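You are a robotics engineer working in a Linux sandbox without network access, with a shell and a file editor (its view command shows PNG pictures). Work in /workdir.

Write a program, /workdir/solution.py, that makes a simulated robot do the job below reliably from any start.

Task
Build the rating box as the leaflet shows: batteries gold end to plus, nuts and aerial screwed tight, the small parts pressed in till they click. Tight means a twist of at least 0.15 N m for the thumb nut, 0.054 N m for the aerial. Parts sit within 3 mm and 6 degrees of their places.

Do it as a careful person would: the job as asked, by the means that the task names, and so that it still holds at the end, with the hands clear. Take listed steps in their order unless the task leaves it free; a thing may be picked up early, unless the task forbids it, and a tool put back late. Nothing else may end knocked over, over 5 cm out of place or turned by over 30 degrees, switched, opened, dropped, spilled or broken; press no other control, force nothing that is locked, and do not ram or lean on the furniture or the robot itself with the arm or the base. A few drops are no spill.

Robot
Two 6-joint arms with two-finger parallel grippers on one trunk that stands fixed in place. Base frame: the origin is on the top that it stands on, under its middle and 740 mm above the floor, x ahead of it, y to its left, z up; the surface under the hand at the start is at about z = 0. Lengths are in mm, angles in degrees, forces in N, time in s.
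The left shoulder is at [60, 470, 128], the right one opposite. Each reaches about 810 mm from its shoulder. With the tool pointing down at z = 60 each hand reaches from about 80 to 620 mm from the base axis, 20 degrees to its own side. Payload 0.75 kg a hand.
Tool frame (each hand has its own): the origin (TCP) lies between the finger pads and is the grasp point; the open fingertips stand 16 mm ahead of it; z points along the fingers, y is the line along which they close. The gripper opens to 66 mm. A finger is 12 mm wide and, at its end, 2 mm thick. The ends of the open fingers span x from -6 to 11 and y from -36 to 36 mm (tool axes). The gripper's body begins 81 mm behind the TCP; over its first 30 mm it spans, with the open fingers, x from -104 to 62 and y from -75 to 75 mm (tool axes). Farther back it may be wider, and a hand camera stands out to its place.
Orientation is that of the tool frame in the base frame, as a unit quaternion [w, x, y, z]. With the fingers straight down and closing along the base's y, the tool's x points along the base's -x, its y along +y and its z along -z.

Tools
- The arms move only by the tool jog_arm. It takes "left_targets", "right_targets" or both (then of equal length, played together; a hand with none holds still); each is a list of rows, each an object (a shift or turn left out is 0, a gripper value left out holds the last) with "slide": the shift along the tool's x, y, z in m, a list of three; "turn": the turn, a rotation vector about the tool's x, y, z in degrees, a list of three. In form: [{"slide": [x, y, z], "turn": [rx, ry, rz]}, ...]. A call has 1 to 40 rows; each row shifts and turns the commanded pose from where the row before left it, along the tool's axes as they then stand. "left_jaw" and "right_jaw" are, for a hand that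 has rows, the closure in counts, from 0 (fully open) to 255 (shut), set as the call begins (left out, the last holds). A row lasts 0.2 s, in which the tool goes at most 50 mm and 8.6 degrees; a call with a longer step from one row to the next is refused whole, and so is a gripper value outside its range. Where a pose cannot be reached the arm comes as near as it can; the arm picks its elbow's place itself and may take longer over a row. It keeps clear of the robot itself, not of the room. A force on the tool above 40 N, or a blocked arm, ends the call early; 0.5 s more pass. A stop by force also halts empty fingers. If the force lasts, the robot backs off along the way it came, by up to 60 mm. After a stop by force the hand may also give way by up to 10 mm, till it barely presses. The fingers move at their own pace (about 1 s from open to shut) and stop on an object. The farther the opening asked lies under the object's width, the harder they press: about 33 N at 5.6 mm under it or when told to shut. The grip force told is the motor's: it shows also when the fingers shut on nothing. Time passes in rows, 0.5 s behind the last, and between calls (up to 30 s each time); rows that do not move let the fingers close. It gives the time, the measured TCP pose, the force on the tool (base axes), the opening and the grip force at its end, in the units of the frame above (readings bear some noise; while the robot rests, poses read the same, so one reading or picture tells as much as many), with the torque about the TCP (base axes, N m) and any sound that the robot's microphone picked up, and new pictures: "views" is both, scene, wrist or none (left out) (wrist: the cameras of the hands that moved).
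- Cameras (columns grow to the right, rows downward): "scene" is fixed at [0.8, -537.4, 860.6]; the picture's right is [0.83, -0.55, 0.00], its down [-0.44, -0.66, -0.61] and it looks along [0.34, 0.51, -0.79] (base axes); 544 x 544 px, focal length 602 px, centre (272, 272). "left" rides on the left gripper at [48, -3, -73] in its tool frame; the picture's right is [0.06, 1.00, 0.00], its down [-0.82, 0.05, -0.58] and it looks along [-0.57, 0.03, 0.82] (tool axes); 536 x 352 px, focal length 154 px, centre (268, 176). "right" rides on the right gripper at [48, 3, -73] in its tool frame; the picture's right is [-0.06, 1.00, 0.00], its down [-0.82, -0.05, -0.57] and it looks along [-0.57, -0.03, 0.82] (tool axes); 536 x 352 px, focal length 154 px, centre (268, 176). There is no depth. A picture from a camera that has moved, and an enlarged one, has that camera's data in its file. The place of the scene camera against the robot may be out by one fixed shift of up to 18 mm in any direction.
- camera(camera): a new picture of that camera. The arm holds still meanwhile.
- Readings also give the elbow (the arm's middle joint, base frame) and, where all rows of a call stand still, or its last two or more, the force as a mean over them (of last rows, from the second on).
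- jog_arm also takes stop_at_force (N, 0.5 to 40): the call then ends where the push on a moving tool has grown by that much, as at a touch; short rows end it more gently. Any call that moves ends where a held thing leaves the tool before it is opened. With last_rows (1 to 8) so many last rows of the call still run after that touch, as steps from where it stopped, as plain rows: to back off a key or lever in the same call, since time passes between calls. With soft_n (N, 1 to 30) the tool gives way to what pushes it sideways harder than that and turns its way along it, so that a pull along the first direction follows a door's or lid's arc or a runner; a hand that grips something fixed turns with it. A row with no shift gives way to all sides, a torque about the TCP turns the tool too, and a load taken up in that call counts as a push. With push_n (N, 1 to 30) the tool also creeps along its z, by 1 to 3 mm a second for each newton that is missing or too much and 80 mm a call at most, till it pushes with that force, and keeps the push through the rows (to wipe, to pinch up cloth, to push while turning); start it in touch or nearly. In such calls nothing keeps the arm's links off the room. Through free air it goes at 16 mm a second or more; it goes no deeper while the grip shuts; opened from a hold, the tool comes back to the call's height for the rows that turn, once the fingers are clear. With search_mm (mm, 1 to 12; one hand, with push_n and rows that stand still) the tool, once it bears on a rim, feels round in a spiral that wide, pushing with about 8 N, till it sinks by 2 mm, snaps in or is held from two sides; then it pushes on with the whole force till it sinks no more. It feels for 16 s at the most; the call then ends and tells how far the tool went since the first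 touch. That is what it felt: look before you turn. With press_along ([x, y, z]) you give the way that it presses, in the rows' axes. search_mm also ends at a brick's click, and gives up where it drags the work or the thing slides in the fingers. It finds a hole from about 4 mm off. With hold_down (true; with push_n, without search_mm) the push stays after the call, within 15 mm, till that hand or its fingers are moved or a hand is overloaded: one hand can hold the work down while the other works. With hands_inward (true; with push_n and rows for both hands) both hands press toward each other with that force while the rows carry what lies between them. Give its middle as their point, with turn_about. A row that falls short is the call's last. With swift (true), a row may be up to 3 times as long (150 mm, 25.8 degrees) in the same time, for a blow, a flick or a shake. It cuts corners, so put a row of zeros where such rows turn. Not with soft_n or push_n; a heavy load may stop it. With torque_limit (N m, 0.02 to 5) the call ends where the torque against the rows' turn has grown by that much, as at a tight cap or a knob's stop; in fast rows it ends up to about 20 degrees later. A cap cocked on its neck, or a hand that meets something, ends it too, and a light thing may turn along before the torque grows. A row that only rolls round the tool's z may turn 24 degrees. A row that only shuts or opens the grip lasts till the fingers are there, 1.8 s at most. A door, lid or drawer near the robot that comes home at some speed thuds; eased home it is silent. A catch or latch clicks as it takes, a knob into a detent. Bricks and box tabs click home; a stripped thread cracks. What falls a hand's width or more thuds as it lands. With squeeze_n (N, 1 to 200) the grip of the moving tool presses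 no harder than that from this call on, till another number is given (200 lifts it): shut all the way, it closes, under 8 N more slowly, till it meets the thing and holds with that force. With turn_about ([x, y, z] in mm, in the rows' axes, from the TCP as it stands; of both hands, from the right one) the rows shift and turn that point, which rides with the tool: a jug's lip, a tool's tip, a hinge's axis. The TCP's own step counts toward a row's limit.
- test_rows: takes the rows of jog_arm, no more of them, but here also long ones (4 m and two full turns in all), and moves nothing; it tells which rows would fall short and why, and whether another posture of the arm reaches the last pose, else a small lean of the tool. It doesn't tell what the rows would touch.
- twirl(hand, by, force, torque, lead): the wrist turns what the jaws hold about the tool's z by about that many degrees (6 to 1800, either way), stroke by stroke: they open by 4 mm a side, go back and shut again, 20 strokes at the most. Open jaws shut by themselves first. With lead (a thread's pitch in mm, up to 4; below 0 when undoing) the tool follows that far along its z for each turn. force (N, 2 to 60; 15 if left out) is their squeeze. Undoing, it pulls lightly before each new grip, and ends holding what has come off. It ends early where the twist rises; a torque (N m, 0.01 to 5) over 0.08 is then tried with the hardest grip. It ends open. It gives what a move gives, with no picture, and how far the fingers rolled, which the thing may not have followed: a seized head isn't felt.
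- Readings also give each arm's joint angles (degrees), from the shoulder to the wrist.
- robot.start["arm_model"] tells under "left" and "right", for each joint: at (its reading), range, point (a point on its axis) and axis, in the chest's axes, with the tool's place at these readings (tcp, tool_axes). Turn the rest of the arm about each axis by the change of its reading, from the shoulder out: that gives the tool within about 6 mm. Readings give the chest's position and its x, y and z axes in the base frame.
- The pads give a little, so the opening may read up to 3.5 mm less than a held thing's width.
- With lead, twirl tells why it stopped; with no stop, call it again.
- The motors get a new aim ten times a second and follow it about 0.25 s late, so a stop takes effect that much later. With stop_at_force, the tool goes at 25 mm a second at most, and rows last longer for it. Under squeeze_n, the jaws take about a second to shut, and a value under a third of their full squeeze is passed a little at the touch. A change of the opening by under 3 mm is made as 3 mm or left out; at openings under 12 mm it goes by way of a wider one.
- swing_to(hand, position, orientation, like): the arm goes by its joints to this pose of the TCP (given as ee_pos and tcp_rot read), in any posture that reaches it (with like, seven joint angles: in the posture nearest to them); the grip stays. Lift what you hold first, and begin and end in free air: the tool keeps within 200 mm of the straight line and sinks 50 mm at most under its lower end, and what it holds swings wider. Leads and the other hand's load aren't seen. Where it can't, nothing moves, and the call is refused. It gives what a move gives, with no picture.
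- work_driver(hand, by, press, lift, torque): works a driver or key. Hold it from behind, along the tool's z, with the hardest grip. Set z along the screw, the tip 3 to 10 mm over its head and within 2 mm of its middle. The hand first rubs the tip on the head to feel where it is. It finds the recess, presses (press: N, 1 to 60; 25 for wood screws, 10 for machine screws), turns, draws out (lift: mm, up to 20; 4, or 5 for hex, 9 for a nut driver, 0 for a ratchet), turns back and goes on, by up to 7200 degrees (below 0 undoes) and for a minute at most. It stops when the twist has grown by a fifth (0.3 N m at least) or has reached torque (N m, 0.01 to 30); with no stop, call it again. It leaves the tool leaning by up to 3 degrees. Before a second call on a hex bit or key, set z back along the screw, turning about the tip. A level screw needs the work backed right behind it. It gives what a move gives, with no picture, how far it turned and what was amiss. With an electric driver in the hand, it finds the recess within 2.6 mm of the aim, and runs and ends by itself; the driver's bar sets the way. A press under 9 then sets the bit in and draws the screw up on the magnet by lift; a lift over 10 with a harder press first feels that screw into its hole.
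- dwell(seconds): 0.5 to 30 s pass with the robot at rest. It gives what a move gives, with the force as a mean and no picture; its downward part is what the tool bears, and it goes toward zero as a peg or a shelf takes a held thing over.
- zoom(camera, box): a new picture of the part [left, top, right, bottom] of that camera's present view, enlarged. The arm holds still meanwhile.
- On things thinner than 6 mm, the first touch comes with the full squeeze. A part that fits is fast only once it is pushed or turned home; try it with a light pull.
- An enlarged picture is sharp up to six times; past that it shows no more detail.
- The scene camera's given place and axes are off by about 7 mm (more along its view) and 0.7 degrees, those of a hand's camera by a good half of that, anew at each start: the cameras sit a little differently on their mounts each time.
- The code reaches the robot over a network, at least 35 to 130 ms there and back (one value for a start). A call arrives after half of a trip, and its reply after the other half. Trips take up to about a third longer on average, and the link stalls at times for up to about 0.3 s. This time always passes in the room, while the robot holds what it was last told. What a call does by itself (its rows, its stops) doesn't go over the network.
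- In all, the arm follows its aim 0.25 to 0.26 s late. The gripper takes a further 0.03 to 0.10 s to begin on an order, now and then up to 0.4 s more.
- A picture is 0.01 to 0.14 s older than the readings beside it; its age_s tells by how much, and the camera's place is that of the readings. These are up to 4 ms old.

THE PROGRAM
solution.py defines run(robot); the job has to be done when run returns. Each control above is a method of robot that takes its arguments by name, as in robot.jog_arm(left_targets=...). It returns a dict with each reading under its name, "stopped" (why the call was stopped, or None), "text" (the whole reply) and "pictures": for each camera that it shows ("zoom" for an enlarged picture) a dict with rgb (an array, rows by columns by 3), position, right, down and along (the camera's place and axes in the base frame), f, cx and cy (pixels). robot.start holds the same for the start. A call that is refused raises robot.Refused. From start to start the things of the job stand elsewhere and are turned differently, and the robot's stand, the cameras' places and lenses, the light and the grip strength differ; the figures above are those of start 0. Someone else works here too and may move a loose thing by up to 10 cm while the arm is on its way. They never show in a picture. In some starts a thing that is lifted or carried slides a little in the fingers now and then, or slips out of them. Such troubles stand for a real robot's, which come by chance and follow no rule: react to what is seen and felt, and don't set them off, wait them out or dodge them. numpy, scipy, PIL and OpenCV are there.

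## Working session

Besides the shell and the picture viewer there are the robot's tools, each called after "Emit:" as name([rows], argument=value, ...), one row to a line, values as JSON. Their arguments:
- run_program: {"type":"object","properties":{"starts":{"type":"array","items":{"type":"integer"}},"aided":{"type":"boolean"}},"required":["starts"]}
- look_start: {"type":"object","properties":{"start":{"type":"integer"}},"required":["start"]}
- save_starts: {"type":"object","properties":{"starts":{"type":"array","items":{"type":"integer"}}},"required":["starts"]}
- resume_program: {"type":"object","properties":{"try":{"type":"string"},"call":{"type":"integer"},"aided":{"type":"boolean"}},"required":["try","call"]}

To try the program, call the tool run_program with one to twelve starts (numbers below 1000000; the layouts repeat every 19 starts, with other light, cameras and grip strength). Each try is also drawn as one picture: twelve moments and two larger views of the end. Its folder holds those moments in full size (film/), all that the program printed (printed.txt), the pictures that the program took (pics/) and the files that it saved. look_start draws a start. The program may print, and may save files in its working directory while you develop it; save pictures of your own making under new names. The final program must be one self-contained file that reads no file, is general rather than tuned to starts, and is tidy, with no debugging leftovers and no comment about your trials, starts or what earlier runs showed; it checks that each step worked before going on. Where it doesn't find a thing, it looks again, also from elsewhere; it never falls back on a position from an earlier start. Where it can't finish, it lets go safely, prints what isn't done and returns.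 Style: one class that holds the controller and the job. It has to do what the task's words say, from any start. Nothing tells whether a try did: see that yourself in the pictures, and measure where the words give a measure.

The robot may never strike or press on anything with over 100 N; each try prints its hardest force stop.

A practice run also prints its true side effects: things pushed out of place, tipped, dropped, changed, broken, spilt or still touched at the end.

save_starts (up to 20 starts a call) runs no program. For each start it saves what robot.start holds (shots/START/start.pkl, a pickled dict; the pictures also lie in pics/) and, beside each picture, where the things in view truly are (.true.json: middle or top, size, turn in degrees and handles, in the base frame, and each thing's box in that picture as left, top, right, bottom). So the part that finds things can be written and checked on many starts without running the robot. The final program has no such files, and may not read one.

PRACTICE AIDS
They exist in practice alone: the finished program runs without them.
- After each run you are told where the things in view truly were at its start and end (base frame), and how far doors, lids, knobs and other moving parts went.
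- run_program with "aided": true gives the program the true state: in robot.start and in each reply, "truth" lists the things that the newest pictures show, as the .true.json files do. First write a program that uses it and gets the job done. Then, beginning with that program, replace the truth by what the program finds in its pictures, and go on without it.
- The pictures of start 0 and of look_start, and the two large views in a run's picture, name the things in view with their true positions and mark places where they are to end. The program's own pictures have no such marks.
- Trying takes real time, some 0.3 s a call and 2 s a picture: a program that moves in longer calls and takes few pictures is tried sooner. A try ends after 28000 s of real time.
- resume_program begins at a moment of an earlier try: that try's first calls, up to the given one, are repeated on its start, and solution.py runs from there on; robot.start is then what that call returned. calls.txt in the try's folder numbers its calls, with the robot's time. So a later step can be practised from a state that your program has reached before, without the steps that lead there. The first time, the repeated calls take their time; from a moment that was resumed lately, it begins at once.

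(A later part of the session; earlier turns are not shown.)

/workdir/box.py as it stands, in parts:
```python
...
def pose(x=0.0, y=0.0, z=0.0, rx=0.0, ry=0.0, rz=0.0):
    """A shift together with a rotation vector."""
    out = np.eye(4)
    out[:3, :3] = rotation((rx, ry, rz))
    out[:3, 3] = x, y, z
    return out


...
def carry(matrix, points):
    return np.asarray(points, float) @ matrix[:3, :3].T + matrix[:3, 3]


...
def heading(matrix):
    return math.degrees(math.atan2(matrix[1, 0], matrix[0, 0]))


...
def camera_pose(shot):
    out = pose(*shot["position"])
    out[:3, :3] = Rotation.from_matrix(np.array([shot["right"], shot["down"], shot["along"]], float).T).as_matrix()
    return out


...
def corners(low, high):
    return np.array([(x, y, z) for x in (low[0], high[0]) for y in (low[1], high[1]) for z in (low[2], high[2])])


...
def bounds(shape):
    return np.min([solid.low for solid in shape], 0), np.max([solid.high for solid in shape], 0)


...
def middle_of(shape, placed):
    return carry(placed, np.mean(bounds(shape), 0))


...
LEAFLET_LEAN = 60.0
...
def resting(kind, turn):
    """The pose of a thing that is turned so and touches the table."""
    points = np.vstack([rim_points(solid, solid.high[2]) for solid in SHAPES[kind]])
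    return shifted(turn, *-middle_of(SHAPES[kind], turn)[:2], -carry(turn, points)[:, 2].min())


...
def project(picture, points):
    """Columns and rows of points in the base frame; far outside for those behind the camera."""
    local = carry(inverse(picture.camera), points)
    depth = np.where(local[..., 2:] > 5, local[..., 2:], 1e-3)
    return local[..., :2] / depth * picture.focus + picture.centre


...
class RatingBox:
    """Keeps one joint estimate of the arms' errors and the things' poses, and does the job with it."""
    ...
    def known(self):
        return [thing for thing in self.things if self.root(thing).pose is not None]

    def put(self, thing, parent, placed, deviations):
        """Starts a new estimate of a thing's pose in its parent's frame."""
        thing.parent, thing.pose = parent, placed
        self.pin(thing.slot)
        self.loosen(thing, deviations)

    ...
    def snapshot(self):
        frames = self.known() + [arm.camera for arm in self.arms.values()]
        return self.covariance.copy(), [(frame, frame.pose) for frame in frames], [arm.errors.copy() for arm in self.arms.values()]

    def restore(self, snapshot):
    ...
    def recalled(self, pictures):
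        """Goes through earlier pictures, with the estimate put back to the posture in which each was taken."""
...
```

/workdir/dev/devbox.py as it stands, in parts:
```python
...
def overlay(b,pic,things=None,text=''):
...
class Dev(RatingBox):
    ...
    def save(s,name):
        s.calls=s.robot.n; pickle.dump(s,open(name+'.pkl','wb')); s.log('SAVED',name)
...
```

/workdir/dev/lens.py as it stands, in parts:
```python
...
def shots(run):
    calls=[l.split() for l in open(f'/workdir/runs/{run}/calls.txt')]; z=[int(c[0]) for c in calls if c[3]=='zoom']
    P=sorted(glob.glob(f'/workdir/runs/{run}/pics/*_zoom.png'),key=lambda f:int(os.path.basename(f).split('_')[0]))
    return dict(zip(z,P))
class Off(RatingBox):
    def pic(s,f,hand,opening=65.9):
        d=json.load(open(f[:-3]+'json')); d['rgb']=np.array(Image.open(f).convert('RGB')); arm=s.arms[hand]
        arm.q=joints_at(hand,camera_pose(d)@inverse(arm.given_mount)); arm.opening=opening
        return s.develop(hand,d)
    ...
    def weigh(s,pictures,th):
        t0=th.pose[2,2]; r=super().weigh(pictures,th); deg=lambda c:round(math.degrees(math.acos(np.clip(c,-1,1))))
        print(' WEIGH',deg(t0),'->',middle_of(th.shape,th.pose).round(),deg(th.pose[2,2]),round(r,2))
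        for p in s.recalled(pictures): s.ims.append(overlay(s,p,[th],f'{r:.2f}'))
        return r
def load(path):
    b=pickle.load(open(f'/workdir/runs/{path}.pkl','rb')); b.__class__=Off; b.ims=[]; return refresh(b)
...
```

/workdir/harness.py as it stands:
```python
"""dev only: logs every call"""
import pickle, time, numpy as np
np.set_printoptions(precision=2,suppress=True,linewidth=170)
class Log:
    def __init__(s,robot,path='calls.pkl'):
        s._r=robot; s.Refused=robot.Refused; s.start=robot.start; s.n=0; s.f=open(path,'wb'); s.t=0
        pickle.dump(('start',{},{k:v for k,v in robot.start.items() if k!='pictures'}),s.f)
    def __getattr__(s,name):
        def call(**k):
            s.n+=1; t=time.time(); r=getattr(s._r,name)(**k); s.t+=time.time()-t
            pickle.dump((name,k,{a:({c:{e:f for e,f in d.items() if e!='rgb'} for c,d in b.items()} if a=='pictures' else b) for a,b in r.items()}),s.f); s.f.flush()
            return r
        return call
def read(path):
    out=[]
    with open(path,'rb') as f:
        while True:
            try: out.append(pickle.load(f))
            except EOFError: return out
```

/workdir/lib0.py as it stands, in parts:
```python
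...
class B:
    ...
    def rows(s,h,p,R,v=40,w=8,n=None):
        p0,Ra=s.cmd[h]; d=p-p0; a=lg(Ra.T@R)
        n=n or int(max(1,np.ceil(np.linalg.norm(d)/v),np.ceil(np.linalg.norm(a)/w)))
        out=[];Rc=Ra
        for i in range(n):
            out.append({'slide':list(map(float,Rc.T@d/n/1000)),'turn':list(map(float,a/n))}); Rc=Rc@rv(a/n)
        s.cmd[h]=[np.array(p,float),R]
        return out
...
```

View /workdir/v/a.png

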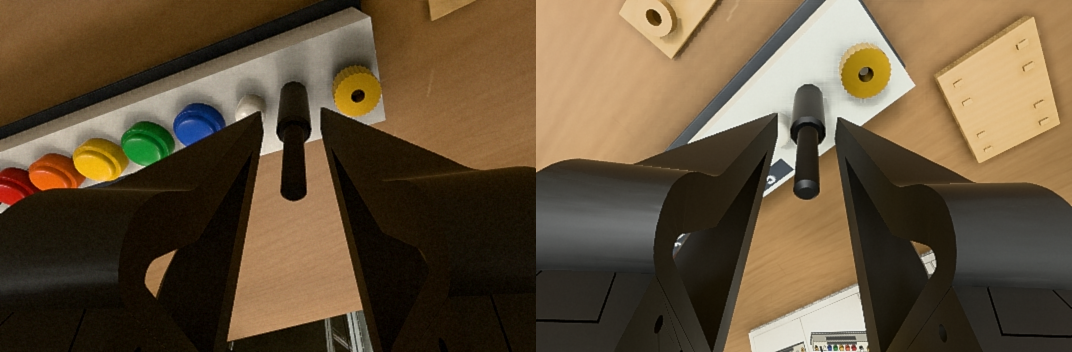

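```bash
cd /workdir; grep -h "FOUND lens" runs/*/log.txt | cut -c1-260 | tail -30; echo; cat runs/069_start92/printed.txt | uniq -c; echo; grep -n "SETBACK" runs/070_start9*/log.txt | cut -c1-250; cat lg.sh
```

```text
820 FOUND lens None pics 147-184 true ['([286.0, -177.0, 10.0], 147)']
899 FOUND lens None pics 185-222 true ['([286.0, -177.0, 10.0], 147)']
982 FOUND lens None pics 223-258 true ['([286.0, -177.0, 10.0], 147)']
1059 FOUND lens None pics 259-294 true ['([286.0, -177.0, 10.0], 147)']
1138 FOUND lens ([690.0, 325.0, 9.0], 48) pics 295-330 true ['([286.0, -177.0, 10.0], 147)']
1487 FOUND lens ([58.0, -17.0, 10.0], 180) pics 366-370 true ['([56.0, -14.0, 10.0], 180)']
741 FOUND lens ([288.0, 133.0, 8.0], 90) pics 218-222 true ['([283.0, 130.0, 8.0], 91)']
761 FOUND lens ([287.0, 133.0, 8.0], 89) pics 226-230 true ['([283.0, 130.0, 8.0], 91)']
781 FOUND lens ([288.0, 132.0, 8.0], 90) pics 234-238 true ['([283.0, 130.0, 8.0], 91)']
801 FOUND lens ([288.0, 133.0, 8.0], 90) pics 242-246 true ['([283.0, 130.0, 8.0], 91)']
821 FOUND lens ([288.0, 132.0, 8.0], 90) pics 250-254 true ['([283.0, 130.0, 8.0], 91)']
691 FOUND lens ([240.0, -272.0, 8.0], 92) pics 147-151 true ['([241.0, -266.0, 8.0], 93)']
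731 FOUND lens ([89.0, -102.0, 8.0], 90) pics 158-162 true ['([88.0, -98.0, 8.0], 91)']
953 FOUND lens ([276.0, 172.0, 9.0], 48) pics 169-175 true ['([278.0, 174.0, 9.0], 47)']

      1 lens: the fingers missed the lens
      1 lens: the lens would not go in
      1 lens: the lens is nowhere to be seen
      1 lens: the left arm was stopped: stopped in row 23 (left hand): the force on the tool passed its limit at 85 N (the readings are from after the stop); the commanded pose is now the measured one
     10 lens: no hand can bring the lens to its place
      1 Giving up: the lens could not be fitted
      1 Not fitted: lens, aerial.

runs/070_start90/log.txt:146:129 SETBACK RuntimeError: the radio is not where it was ['close_look']
runs/070_start90/log.txt:389:519 SETBACK RuntimeError: the yellow slipped out of the fingers ['travel', 'glide', 'drift', 'send', 'take_in']
runs/070_start93/log.txt:159:167 SETBACK RuntimeError: the radio slipped out of the fingers ['travel', 'glide', 'drift', 'send', 'take_in']
runs/070_start93/log.txt:614:895 SETBACK RuntimeError: the left hand missed the lens ['receive']
runs/070_start93/log.txt:643:935 SETBACK RuntimeError: the lens slipped out of the fingers ['travel', 'glide', 'drift', 'send', 'take_in']
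runs/070_start93/log.txt:725:1049 SETBACK RuntimeError: a pose is out of reach ['rise', 'line_to', 'joints_for']
runs/070_start95/log.txt:151:117 SETBACK RuntimeError: the radio is not where it was ['close_look']
runs/070_start95/log.txt:519:617 SETBACK RuntimeError: the right camera does not show the lens ['receive', 'close_in']
#!/bin/bash
# usage: lg.sh RUN [from-step] [to-step] [-a]
f=/workdir/runs/$1/log.txt
awk -v a=${2:-0} -v b=${3:-99} -v all=$4 '$2=="STEP"{s=$3; on=1} (on||a==0)&&s>=a&&s<=b&&(all!=""||($0!~/ pic[0-9]+ .*True| settle |SAVED|REPLY None snap/)){print}' $f | sed 's/  */ /g; s/\[ /[/g; s/ \]/]/g' | cut -c1-190
```

```bash
cd /workdir; time python dev/lens.py; cat /tmp/l2.py
```

```text
 SIGHT [(0.8, 48, [147, 69, 9]), (0.76, 130, [148, 70, 11]), (0.65, 0, [148, 68, 10]), (0.63, 90, [149, 65, 8]), (0.56, 180, [149, 63, 10])]
 WEIGH 48 -> [147.  70.   9.] 47 0.67
((599, 'left'), (602, 'right')) True [143.  76.   2.  24.  43. -56.]
 SIGHT [(0.7, 130, [511, -391, 11]), (0.68, 48, [511, -395, 9]), (0.58, 0, [509, -395, 10]), (0.54, 180, [508, -398, 10]), (0.49, 90, [512, -393, 8])]
((710, 'right'), (712, 'right')) False None
 SIGHT [(0.68, 48, [511, -395, 9]), (0.67, 90, [510, -397, 8]), (0.66, 130, [510, -396, 11]), (0.6, 0, [509, -395, 10]), (0.54, 180, [508, -398, 10])]
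((788, 'right'), (790, 'right')) False None
import sys; sys.path[:0]=['/workdir/dev']
from lens import *
S=shots('069_start92'); rows=[]
for c,h,at in ((599,'left',(148,68)),(602,'right',(148,68)),(710,'right',(509,-395)),(712,'right',(509,-395))):
    b=load('070_start92/done13'); th=[t for t in b.things if t.kind=='lens'][0]; th.pose=None
    p=b.pic(S[c],h); allowed=b.open_table(p)
    G=table_guesses(p,'lens',laid_out('lens')[0],allowed,b.surround(p,th)); print(c,'guesses',[g[0][:3,3].round() for g in G])
    print('  spot',[(round(a,2),q[:3,3].round()) for a,q in b.spot(p,th,laid_out('lens'),allowed,8)])
    b.put(th,None,pose(*at,0)@laid_out('lens')[0],LYING_FLAT); W,ef=b.against_camera(p,th)
    f=b.match(p,th,W,ef@b.covariance@ef.T,16,.3); print('  match',round(f.score,2),round(f.share,2),f.change.round(1) if hasattr(f,'change') else None)
    if hasattr(f,'change'): th.pose=displaced(W,f.change)
    x,y=np.rint(project(p,middle_of(th.shape,th.pose))).astype(int); crop=lambda im:cv2.resize(im[y-55:y+55,x-55:x+55],(275,275))
    g=lambda m:np.dstack([(255*m).astype(np.uint8)]*3)
    rows.append(np.hstack([crop(p.rgb.clip(0,255).astype(np.uint8)),crop(np.array(overlay(b,p,[th])))]+[crop(g(p.colours[COLOURS.index(n)])) for n in('pale','dark')]+[crop(g(b.surround(p,th)))]))
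Image.fromarray(np.vstack(rows)).save('/workdir/v/a.png')
real	0m9.827s
user	0m9.741s
sys	0m0.080s
```

```bash
cd /workdir; cat > /tmp/l3.py <<'E'
import sys; sys.path[:0]=['/workdir/dev']
from lens import *
S=shots('069_start92'); rows=[]
for views,at in ((((599,'left'),(602,'right')),(148,68)),(((710,'right'),(712,'right')),(509,-395)),(((788,'right'),(790,'right')),(509,-395))):
    b=load('070_start92/done13'); th=[t for t in b.things if t.kind=='lens'][0]; th.pose=None
    P=[b.pic(S[c],h) for c,h in views]; before=b.snapshot(); res=[]
    for tilt in (180,160,147,130,48):
        for yaw in range(0,360,45 if tilt<180 else 360):
            b.ims=[]
            b.put(th,None,pose(*at,0,rz=yaw)@resting('lens',pose(rx=tilt)),(8,8,1,8,8,15)); r=RatingBox.weigh(b,P,th)
            res.append((r,tilt,yaw,round(math.degrees(math.acos(np.clip(th.pose[2,2],-1,1)))),th.pose.copy(),b.snapshot())); b.restore(before)
    res.sort(key=lambda x:-x[0]); print(views,[(round(float(r[0]),2),)+r[1:4] for r in res[:8]])
    b.restore(res[0][5]); row=[]
    for p in b.recalled(P):
        x,y=np.rint(project(p,middle_of(th.shape,th.pose))).astype(int); crop=lambda im:cv2.resize(im[y-45:y+45,x-45:x+45],(300,300),interpolation=cv2.INTER_CUBIC)
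        row+=[crop((255*(p.rgb.clip(0,255)/255)**.75).astype(np.uint8)),crop(np.array(overlay(b,p,[th])))]
    rows.append(np.hstack(row))
Image.fromarray(np.vstack(rows)).save('/workdir/v/a.png')
E
time python /tmp/l3.py
```

```text
((599, 'left'), (602, 'right')) [(0.88, 130, 180, 146), (0.88, 147, 315, 146), (0.88, 147, 90, 146), (0.88, 160, 225, 146), (0.87, 160, 315, 146), (0.87, 160, 135, 146), (0.87, 147, 45, 146), (0.87, 160, 0, 146)]
((710, 'right'), (712, 'right')) [(0.91, 130, 180, 147), (0.91, 130, 135, 147), (0.91, 160, 0, 147), (0.91, 160, 135, 147), (0.91, 160, 315, 147), (0.91, 130, 90, 147), (0.91, 147, 0, 147), (0.91, 147, 90, 147)]
((788, 'right'), (790, 'right')) [(0.93, 147, 315, 147), (0.93, 147, 135, 147), (0.92, 130, 180, 147), (0.92, 130, 90, 147), (0.92, 160, 315, 147), (0.92, 130, 135, 147), (0.92, 130, 45, 147), (0.92, 147, 90, 147)]
real	0m56.885s
user	0m55.241s
sys	0m1.611s
```

View /workdir/v/a.png

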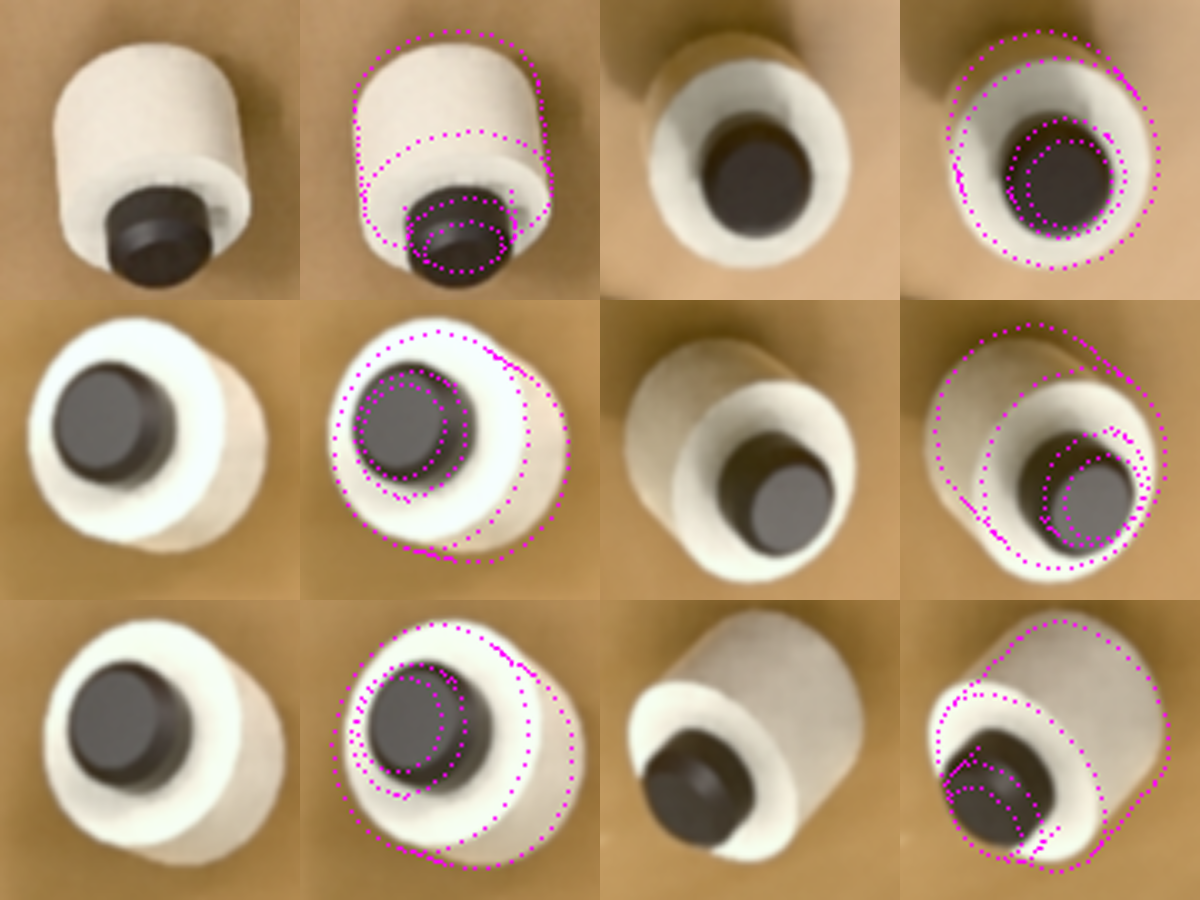

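```bash
cd /workdir; python - <<'E'
import json,glob,os
for d in sorted(glob.glob('shots/*'),key=lambda p:int(os.path.basename(p)))[:19]:
    T={}
    for f in glob.glob(d+'/**/*.true.json',recursive=True):
        j=json.load(open(f)); j=j if isinstance(j,list) else j.get('things',j)
        for t in j: T[t['name']+str(round(t.get('centre',t.get('top',[0]))[0]))]=t
    c=lambda t:t.get('centre',t.get('top'))
    L=[(t['name'],c(t),t.get('yaw'),t.get('size')) for t in T.values() if 'leaf' in t['name']]
    far=max((t for t in T.values() if 'leaf' not in t['name']),key=lambda t:c(t)[0])
    print(d,L,far['name'],c(far))
print({t['name'] for t in T.values()})
E
python - <<'E'
import sys; sys.path[:0]=['/workdir/dev']
from devbox import *
import glob
for f in sorted(glob.glob('/workdir/runs/0[5-7]*/surveyed.pkl'))[-24:]:
    b=pickle.load(open(f,'rb'))
    if len(b.fixtures)>3: F=b.fixtures[3][1]@pose(ry=LEAFLET_LEAN); print(f.split('/')[3],F[:2,3].round(),round(heading(F)),'far',max(round(carry(t.pose,corners(*bounds(t.shape)))[:,0].max()) for t in b.known()))
    else: print(f,'no leaflet')
E
grep -n "" runs/069_start92/calls.txt | tail -32 | cut -c1-80
```

```text
shots/0 [] orange push button [515.0, -377.0, 12.0]
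shots/1 [] radio module [489.0, 126.0, 8.0]
shots/2 [] blue push button [503.0, -268.0, 12.0]
shots/3 [] battery [479.0, 334.0, 15.0]
shots/4 [] buzzer [423.0, 261.0, 8.0]
shots/5 [] red push button [457.0, -400.0, 12.0]
shots/6 [] lamp lens [372.0, -216.0, 10.0]
shots/7 [] orange push button [488.0, -170.0, 12.0]
shots/8 [] thumb nut [477.0, 122.0, 9.0]
shots/9 [] blue push button [469.0, -368.0, 12.0]
shots/10 [] blue push button [555.0, -402.0, 12.0]
shots/11 [] orange push button [571.0, -345.0, 12.0]
shots/12 [] orange push button [534.0, -307.0, 12.0]
shots/13 [] green push button [427.0, 94.0, 12.0]
shots/14 [] yellow push button [538.0, -166.0, 12.0]
shots/15 [] red push button [504.0, -170.0, 12.0]
shots/16 [] battery [446.0, 300.0, 15.0]
shots/17 [] orange push button [561.0, -127.0, 12.0]
shots/18 [] red push button [540.0, -329.0, 12.0]
{'green push button', 'volume knob', 'blue push button', 'battery', 'lamp lens', 'radio module', 'yellow push button', 'circuit board', 'rating box hood', 'orange push button', 'buzzer', 'thumb nut', 'red push button', 'rating box chassis'}
058_start69 [550. -10.] -3 far 544
058_start70 [490. 100.] 0 far 468
058_start72 [538. 110.] -3 far 519
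058_start73 [478. -30.] 0 far 470
058_start74 [562. 170.] -6 far 571
058_start76 [568. 120.] 0 far 534
063_start56 [556.   0.] 0 far 554
063_start57 [568. 110.] 0 far 535
063_start58 [538. -30.] 0 far 507
063_start59 [520.  30.] -3 far 499
063_start61 [472.  20.] 0 far 438
063_start62 [ 508. -120.] 0 far 480
063_start63 [400.  40.] -3 far 385
063_start65 [544. -20.] 0 far 527
063_start67 [580. -30.] 3 far 573
063_start71 [574. 150.] 0 far 549
063_start74 [562. 170.] -3 far 571
063_start76 [574. 110.] 0 far 537
065_start78 [538.  30.] -3 far 516
065_start80 [478.  20.] 0 far 438
070_start90 [574. 150.] 0 far 547
070_start92 [478. -30.] 0 far 469
070_start93 [562. 170.] -6 far 570
070_start95 [574. 110.] 0 far 531
815:815 2009.6 s jog_arm
816:816 2012.5 s jog_arm
817:817 2012.6 s zoom
818:818 2016.0 s jog_arm
819:819 2016.2 s zoom
820:820 2018.0 s jog_arm
821:821 2018.1 s zoom
822:822 2029.6 s jog_arm
823:823 2029.7 s zoom
824:824 2032.9 s jog_arm
825:825 2037.2 s jog_arm
826:826 2037.4 s zoom
827:827 2048.3 s jog_arm
828:828 2051.6 s jog_arm
829:829 2051.7 s zoom
830:830 2054.1 s jog_arm
831:831 2054.2 s zoom
832:832 2056.4 s jog_arm
833:833 2056.5 s zoom
834:834 2066.3 s jog_arm
835:835 2066.4 s zoom
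836:836 2069.2 s jog_arm
837:837 2069.4 s zoom
838:838 2078.5 s jog_arm
839:839 2078.6 s zoom
840:840 2080.2 s jog_arm
841:841 2080.3 s zoom
842:842 2083.7 s jog_arm
843:843 2083.8 s zoom
844:844 2094.8 s jog_arm
845:845 2096.6 s jog_arm
846:846 2103.0 s jog_arm
```

```bash
cd /workdir; ls shots/6 shots/6/pics; python - <<'E'
import sys; sys.path[:0]=['/workdir/dev']
from devbox import *
import json,glob
ims=[]
for s in (6,16,17,4):
    f=glob.glob(f'shots/{s}/pics/*scene.png')[0]; d=json.load(open(f[:-3]+'json')); im=Image.open(f).convert('RGB'); D=ImageDraw.Draw(im)
    p=SimpleNamespace(camera=camera_pose(d),focus=d['f'],centre=np.array([d['cx'],d['cy']]))
    for x in range(400,901,100):
        P=project(p,np.array([(x,y,0) for y in range(-600,1201,50)],float)); D.line([tuple(q) for q in P],fill=(255,0,255)); D.text(tuple(P[-6]),str(x),fill=(0,0,255))
    ims.append(im)
o=Image.new('RGB',(1088,1088))
for i,im in enumerate(ims): o.paste(im,(i%2*544,i//2*544))
o.save('v/a.png')
E
```

```text
shots/6:
pics
start.pkl

shots/6/pics:
000_left.json
000_left.png
000_left.true.json
000_right.json
000_right.png
000_right.true.json
000_scene.json
000_scene.png
000_scene.true.json
```

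View /workdir/v/a.png

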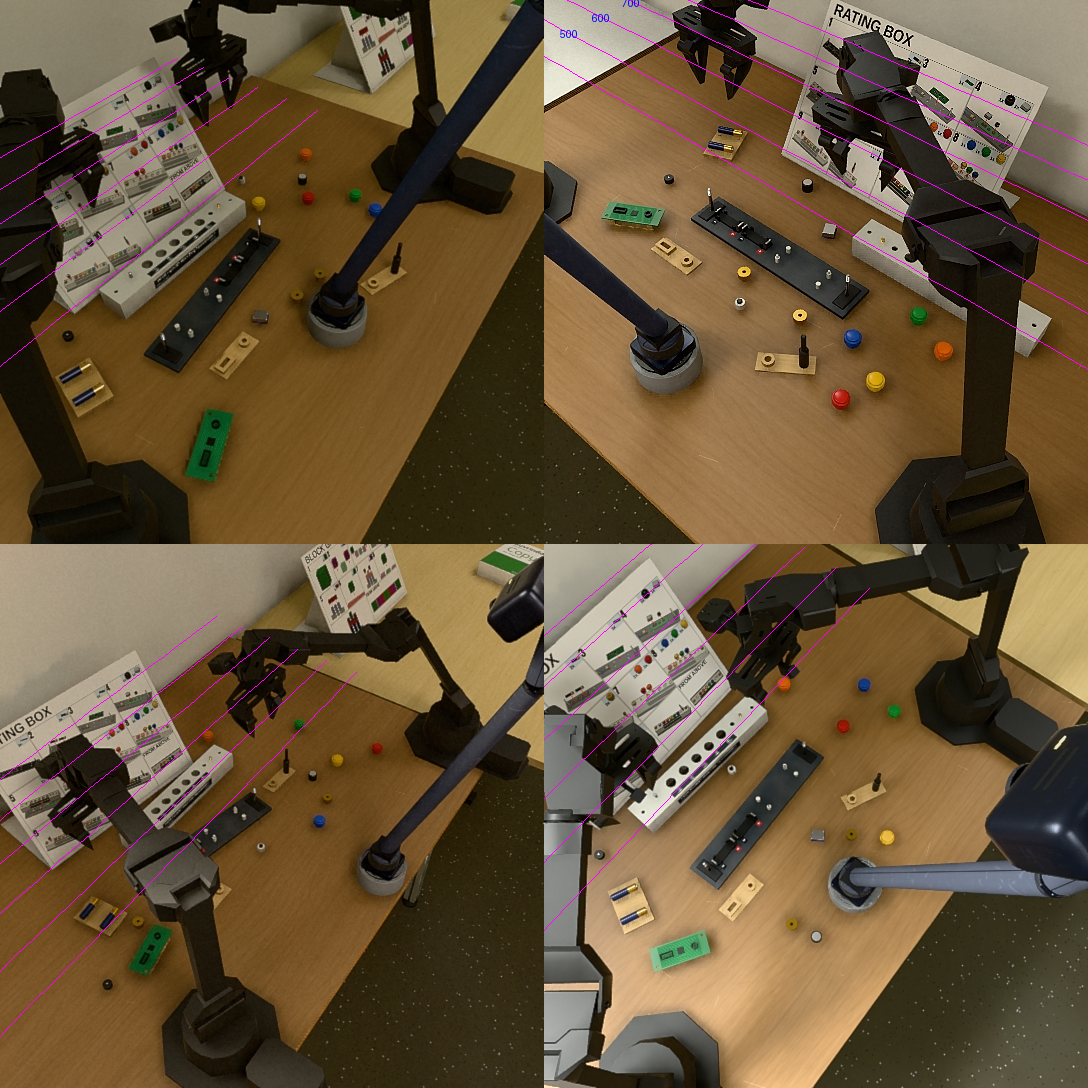

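```bash
cd /workdir; sed -n 700,740p runs/070_start93/log.txt | cut -c1-200; echo ......; sed -n 590,650p runs/070_start93/log.txt | cut -c1-200; echo ......; sed -n 505,560p runs/070_start95/log.txt | cut -c1-200
```

```text
992 CLASP aerial True open 13.8 pad [ 2.  -0.  11.7]
995  pic184 aerial True score 0.86 share 0.67 moved [ 0.1  0.8 -0.2  1.3 -1.1  0. ]
995  pic184 aerial True score 0.89 share 0.55 moved [-1.8  2.1 -2.3  9.3 13.5 -0.6]
995  pic184 hood True score 0.95 share 0.91 moved [-0.4  1.3  0.5  0.2  0.1  0.1]
996  settle 1 [ 1.5 -0.5 -3.8] [-0.5 -0.  -0.3]
997  pic185 aerial True score 0.85 share 0.63 moved [-0.1  0.1 -0.5  0.3  0.4 -0. ]
997  pic185 aerial True score 0.85 share 0.64 moved [-0.2  0.2 -0.7  0.5  0.7 -0. ]
997  pic185 hood True score 0.95 share 0.90 moved [-0.6 -0.4 -0.6 -0.1  0.2  0. ]
998  settle 1 [0.4 0.1 1.1] [0.2 0.  0.2]
998 HOVER off [-0.3  0.4 13.9] lean 0.2 pad [ 1.6 -0.  12.4] q [ 61.  47.  39.   2.  92. -96.] truetilt []
999 PUSH 5  off [-0.6 -0.5  1.9] lean 0.9 F [0.9 2.1 5.2] open 13.4 
1000  pic186 aerial True score 0.82 share 0.65 moved [-0.  -0.3 -0.2 -0.8 -0.4 -0. ]
1000  pic186 aerial True score 0.83 share 0.68 moved [ 0.  -0.4 -0.  -1.1 -0.8 -0. ]
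1000  pic186 hood True score 0.92 share 0.94 moved [ 1.9  2.1  9.8 -0.6  1.1  0.1]
1000 GAUGE [ 2.7 -2.8  1.9] lean 2 pic 186 true []
1023 REPLY stopped in row 5 (right hand): the torque grew by the amount asked; the commanded pose is now the measured one None 
1025 RUNDOWN 1083 [ 0.09 -0.02  0.05 -0.03  0.07  0.    0.01 -0.02  0.07 -0.02  0.05 -0.02  0.07 -0.02 -0.1   0.03] from z 91.2 drift [ 1.  -0.6 -5.1]
1027  pic187 hood True score 0.94 share 0.97 moved [-1.3  0.6  0.6  0.1 -0.  -0.6]
1027  pic187 aerial True score 0.85 share 0.77 moved [-0.3 -0.7 -0.2 -0.1 -0.1 -0. ]
1027 INSPECT off [ 0.2 -0.1 -0.5] lean 0.1 pic 187 true []
1035  settle 8 [ 0.  -0.3 -0.6] [-0.1  0.2  0.2]
1047 TIGHTEN 0.123 [-0.02  0.05  0.02  0.02  0.03  0.14  0.14  0.15  0.17] from z 91.4 drift [ 0.6 -0.4 -2.2]
1049  pic188 hood True score 0.94 share 0.97 moved [ 0.  -0.   0.1  0.1 -0.   0. ]
1049  pic188 aerial True score 0.86 share 0.73 moved [-0.2 -0.1 -0.5 -0.2 -0.2 -0. ]
1049 INSPECT off [ 0.1 -0.1 -0.5] lean 0.2 pic 188 true []
1049 SETBACK RuntimeError: a pose is out of reach ['rise', 'line_to', 'joints_for']
1049 SAVED setback1049
1050 TRUE chassis [356.0, 138.0] -102.0
1050 SAVED done15
1052 END 16 fitted, setbacks 4 pics 188 wall 2581 robot 2376 cpu 175
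1053 FINAL chassis [356.0, 138.0] -102.0 | lens [98.  5. 58.] yaw -27 tilt 0 | knob [-113.    4.   62.] yaw -141 tilt 0 | blue [65.  5. 54.] yaw 168 tilt 0 | green [31.  4. 54.] yaw -168 tilt 0 | yell
......
854  pic154 lens True score 0.84 share 0.96 moved [-0.1  0.2  0.1  0.   0.   0. ]
859  settle 5 [ 0.1  0.3 -0. ] [ 0.  -0.2  0.1]
862 CLASP lens True open 14.4 pad [ 1.1 -0.  13. ]
868  pic155 lens True score 0.76 share 0.82 moved [-0.1 -0.4 -0.2  0.5 -0.  -0.3]
868 RECEIVE held [-1.3  0.1  0.2] grip z 30.0
868  held [-1.3  0.1  0.2]
869  pic156 lens True score 0.92 share 0.93 moved [-0.3 -0.1 -1.2  0.2  0.   0.5]
870  settle 1 [ 0.2 -0.1 -1.7] [ 0.1 -0.1 -0.1]
870  held [-2.2  0.5  0.2]
871  pic157 lens True score 0.91 share 0.91 moved [ 0.4 -0.  -0.6 -0.1  0.   0.1]
872  settle 1 [-0.7 -0.5 -0.7] [-0.  -0.1  0. ]
876  held [-2.6  1.2 -1.3]
877  pic158 lens True score 0.89 share 0.91 moved [-0.  -0.1 -0.3 -0.1 -0.  -0.1]
879  settle 2 [ 0.5 -0.1  1.4] [0.  0.  0.1]
879  held [-2.9  1.5 -1.3]
880  pic159 lens True score 0.91 share 0.89 moved [ 0.3  0.  -0.3  0.  -0.   0.1]
882  settle 2 [0.4 0.7 0.6] [ 0.  -0.1  0.2]
884 CLASP lens False open 25.9 pad [-0.6  1.9 11. ]
884 RECEIVED right [-2.9  1.5 -1.3]
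887 SETDOWN lens [ 410. -220.   20.]
889  pic160 lens True score 0.87 share 0.94 moved [ 0.1  0.  -0.1  0.   0.1  0. ]
890  settle 1 [-0.7  0.9  1.1] [ 0.2 -0.1  0.1]
891 PUSH 4   F [0.8 0.7 6.6] open 14.4 click
894 LETGO z 18.6 rose [ 1.2  0.3 33.6]
895 SETBACK RuntimeError: the left hand missed the lens ['receive']
895 SAVED setback895
896 PLAN lens right cost 5.4 final False from [ 411. -218.   20.] to None pitch 0 0s
898  pic161 lens True score 0.92 share 0.90 moved [-1.6 -0.6 -0.4 -0.   0.1 -0. ]
900  settle 2 [-0.5 -0.5 -0.8] [-0.  -0.  -0.1]
901  pic162 lens True score 0.93 share 0.93 moved [-0.   0.3 -0.3  0.  -0.   0.1]
906  settle 5 [-0.5  0.1 -1.3] [-0.  -0.  -0.2]
908 CLASP lens True open 14.4 pad [ 3.8 -0.  15.5]
914  pic163 lens True score 0.72 share 0.89 moved [ 0.2  0.3 -0.2  0.1  0.   0.1]
914 RECEIVE held [ 3.5 -0.   3.3] grip z 27.5
914  held [ 3.5 -0.   3.3]
915  pic164 lens True score 0.84 share 0.89 moved [ 0.8 -0.  -1.3  0.2  0.1 -0.7]
916  settle 1 [-0.5 -2.4 -0.2] [-0.2 -0.5 -0.3]
916  held [ 2.3 -0.2  3.3]
917  pic165 lens True score 0.84 share 0.90 moved [ 0.3 -0.  -0.9 -0.3 -0.   0.1]
918  settle 1 [0.3 0.7 2.1] [ 0.2 -0.  -0. ]
922  held [ 1.5 -0.6  1.4]
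923  pic166 lens True score 0.85 share 0.91 moved [-0.5  0.  -0.4 -0.1 -0.   0.1]
926  settle 3 [-0.5 -0.9  0.1] [ 0.2 -0.   0.1]
926  held [ 1.6 -1.2  1.4]
927  pic167 lens True score 0.84 share 0.86 moved [-0.1  0.   0.  -0.1 -0.  -0. ]
928  settle 1 [ 0.4  0.2 -0.8] [-0.1  0.  -0.3]
929  held [ 3.1 -0.1 27.6]
929 CLASP lens True open 14.4 pad [ 3.  -0.  15.1]
929 RECEIVED left [ 3.1 -0.1 27.6]
934  pic168 lens True score 0.91 share 0.74 moved [-0.6  0.  -0.2  0.   0.  -0. ]
934  pic168 lens True score 0.91 share 0.74 moved [-0.7  0.  -0.1  0.   0.  -0. ]
934 PLAN lens left cost 0.9 final True from [232. 299. 236.] to [342.  39.  48.] pitch 1 0s
935 REPLY stopped in row 10 (left hand): the held thing left the tool; the commanded pose is now the measured one thud 
935 SETBACK RuntimeError: the lens slipped out of the fingers ['travel', 'glide', 'drift', 'send', 'take_in']
935 SAVED setback935
940 EXAMINE [169, 170] [(0.89, 48, [277, 171, 9]), (0.73, 90, [276, 174, 8]), (0.66, 130, [277, 173, 11]), (0.63, 0, [276, 169, 10])]
940  pic169 lens True score 0.69 share 0.50 moved [ 16.6  19.1 -15.6   5.4  -7.5   6. ]
940  pic170 lens False score 0.47 share 0.51 moved [-0. -0.  0.  0. -0.  0.]
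940 WEIGH z 67 tilt 0 -> [343. 122.  58.] 9 0.51
940  pic169 lens False score 0.63 share 0.33 moved [ 0. -0. -0.  0.  0.  0.]
940  pic170 lens False score 0.55 share 0.60 moved [-0. -0.  0. -0. -0.  0.]
......
597 CLASP lens True open 14.5 pad [ 3.2  0.  14. ]
603  pic123 lens True score 0.90 share 0.88 moved [ 0.1 -0.  -0.  -0.1 -0.  -0.3]
603 RECEIVE held [ 3.2 -0.   1.5] grip z 27.5
603  held [ 3.2 -0.   1.5]
604  pic124 lens True score 0.73 share 0.65 moved [-12.6   0.4  21.1  -0.3   0.2   1.3]
605  settle 1 [-1.   0.9  0.3] [ 0.1 -0.   0. ]
605  held [21.2 -5.4  1.5]
606  pic125 lens False score 0.52 share 0.37 moved [-0. -0. -0.  0.  0.  0.]
606 RECEIVED left [21.2 -5.4  1.5]
609 SETDOWN lens [360. 390.  20.]
611  pic126 lens True score 0.91 share 0.88 moved [ 0.   0.  -0.1  0.1  0.   0. ]
612  settle 1 [ 0.2 -1.3 -0.7] [ 0.1  0.3 -0.7]
613 PUSH 4   F [ 0.3 -1.1  6.9] open 14.5 click
616 LETGO z 20.3 rose [-0.2  0.9 35.6]
617 SETBACK RuntimeError: the right camera does not show the lens ['receive', 'close_in']
617 SAVED setback617
618 PLAN lens left cost 5.3 final False from [360. 389.  20.] to None pitch 0 0s
620  pic127 lens True score 0.94 share 0.90 moved [-2.9  1.1  0.1  0.1  0.1  0.1]
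621  settle 1 [ 0.5 -0.7  0.7] [-0.2 -0.1  0. ]
622  pic128 lens True score 0.94 share 0.89 moved [-0.1 -0.   0.2  0.  -0.1  0. ]
625  settle 3 [-0.5 -0.3 -0.8] [-0.   0.2  0.1]
628 CLASP lens True open 14.5 pad [ 3.1  0.  14.7]
634  pic129 lens True score 0.90 share 0.90 moved [-0.4  0.3  0.3 -0.3 -0.  -0.1]
634 RECEIVE held [3.6 0.  1.9] grip z 27.5
634  held [3.6 0.  1.9]
635  pic130 lens True score 0.67 share 0.96 moved [-1.   0.  -0.1 -0.  -0.   0.4]
637  settle 2 [ 0.  -0.4 -0.9] [ 0.2 -0.  -0.1]
637  held [4.1 0.7 1.9]
638  pic131 lens True score 0.64 share 0.93 moved [ 0.1  0.1  0.4 -0.1 -0.1  0.5]
639  settle 1 [-0.9 -0.   0.6] [-0.1  0.1  0. ]
643  held [ 4.3  0.4 -0.3]
644  pic132 lens True score 0.59 share 0.91 moved [-0.1  0.  -0.6 -0.1  0.   0.4]
646  settle 2 [ 0.2  0.5 -0.4] [0.2 0.1 0.1]
646  held [ 3.9  0.9 -0.3]
647  pic133 lens True score 0.59 share 0.89 moved [-0.1  0.   0.  -0.2  0.   0.3]
648  settle 1 [ 0.5 -0.1  1.5] [-0.2  0.1 -0.2]
649  held [ 1.4 -0.1 27.5]
649 CLASP lens True open 14.3 pad [ 1.4 -0.  15. ]
649 RECEIVED right [ 1.4 -0.1 27.5]
654  pic134 lens True score 0.92 share 0.73 moved [-1.6 -0.   0.8 -0.   0.  -0. ]
654  pic134 lens True score 0.93 share 0.72 moved [-1.7 -0.   1.1 -0.   0.  -0. ]
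654 PLAN lens right cost 0.9 final True from [ 237. -302.  234.] to [387. -78.  48.] pitch 0 0s
656  pic135 lens True score 0.52 share 0.97 moved [-0.  -0.   0.1 -0.  -0.  -0. ]
656  pic135 hood True score 0.92 share 0.92 moved [-0.4  1.6  0.7  0.3  0.1 -0.1]
657  settle 1 [0.6 1.4 2.2] [ 0.3 -0.2 -0. ]
658  pic136 lens True score 0.55 share 0.91 moved [-0.  -0.2  0.1 -0.   0.  -0. ]
658  pic136 hood True score 0.96 share 0.87 moved [-0.6 -0.4 -0.3 -0.1  0.   0.1]
662  settle 4 [-0.3  0.1 -0.1] [ 0.2 -0.1 -0.1]
662 HOVER off [-0.2 -0.2  8.6] lean 0.2 pad [ 3.1 -0.  13.9] q [ 51.  34.  68.  -2.  79. -46.] truetilt [1]
663 PUSH 5  off [ 0.3 -0.1  2.1] lean 0.1 F [0.  0.3 3.6] open 14.3 
664  pic137 lens True score 0.55 share 0.82 moved [-0.   0.1 -0.  -0.   0.   0. ]
664  pic137 hood True score 0.89 share 0.83 moved [ 0.   0.9  0.5  0.  -0.1  0. ]
664 GAUGE [ 1.1 -0.3  2.1] lean 0 pic 137 true [(59.0, 1)]
665 PUSH 10  off [ 0.5 -0.3  2. ] lean 0.1 F [ 1.2  0.7 10.2] open 14.3 
666 REPLY None snap 
666 PUSH 15  off [0.2 0.1 1. ] lean 0.0 F [ 2.3  2.5 15.6] open 14.3 click
```

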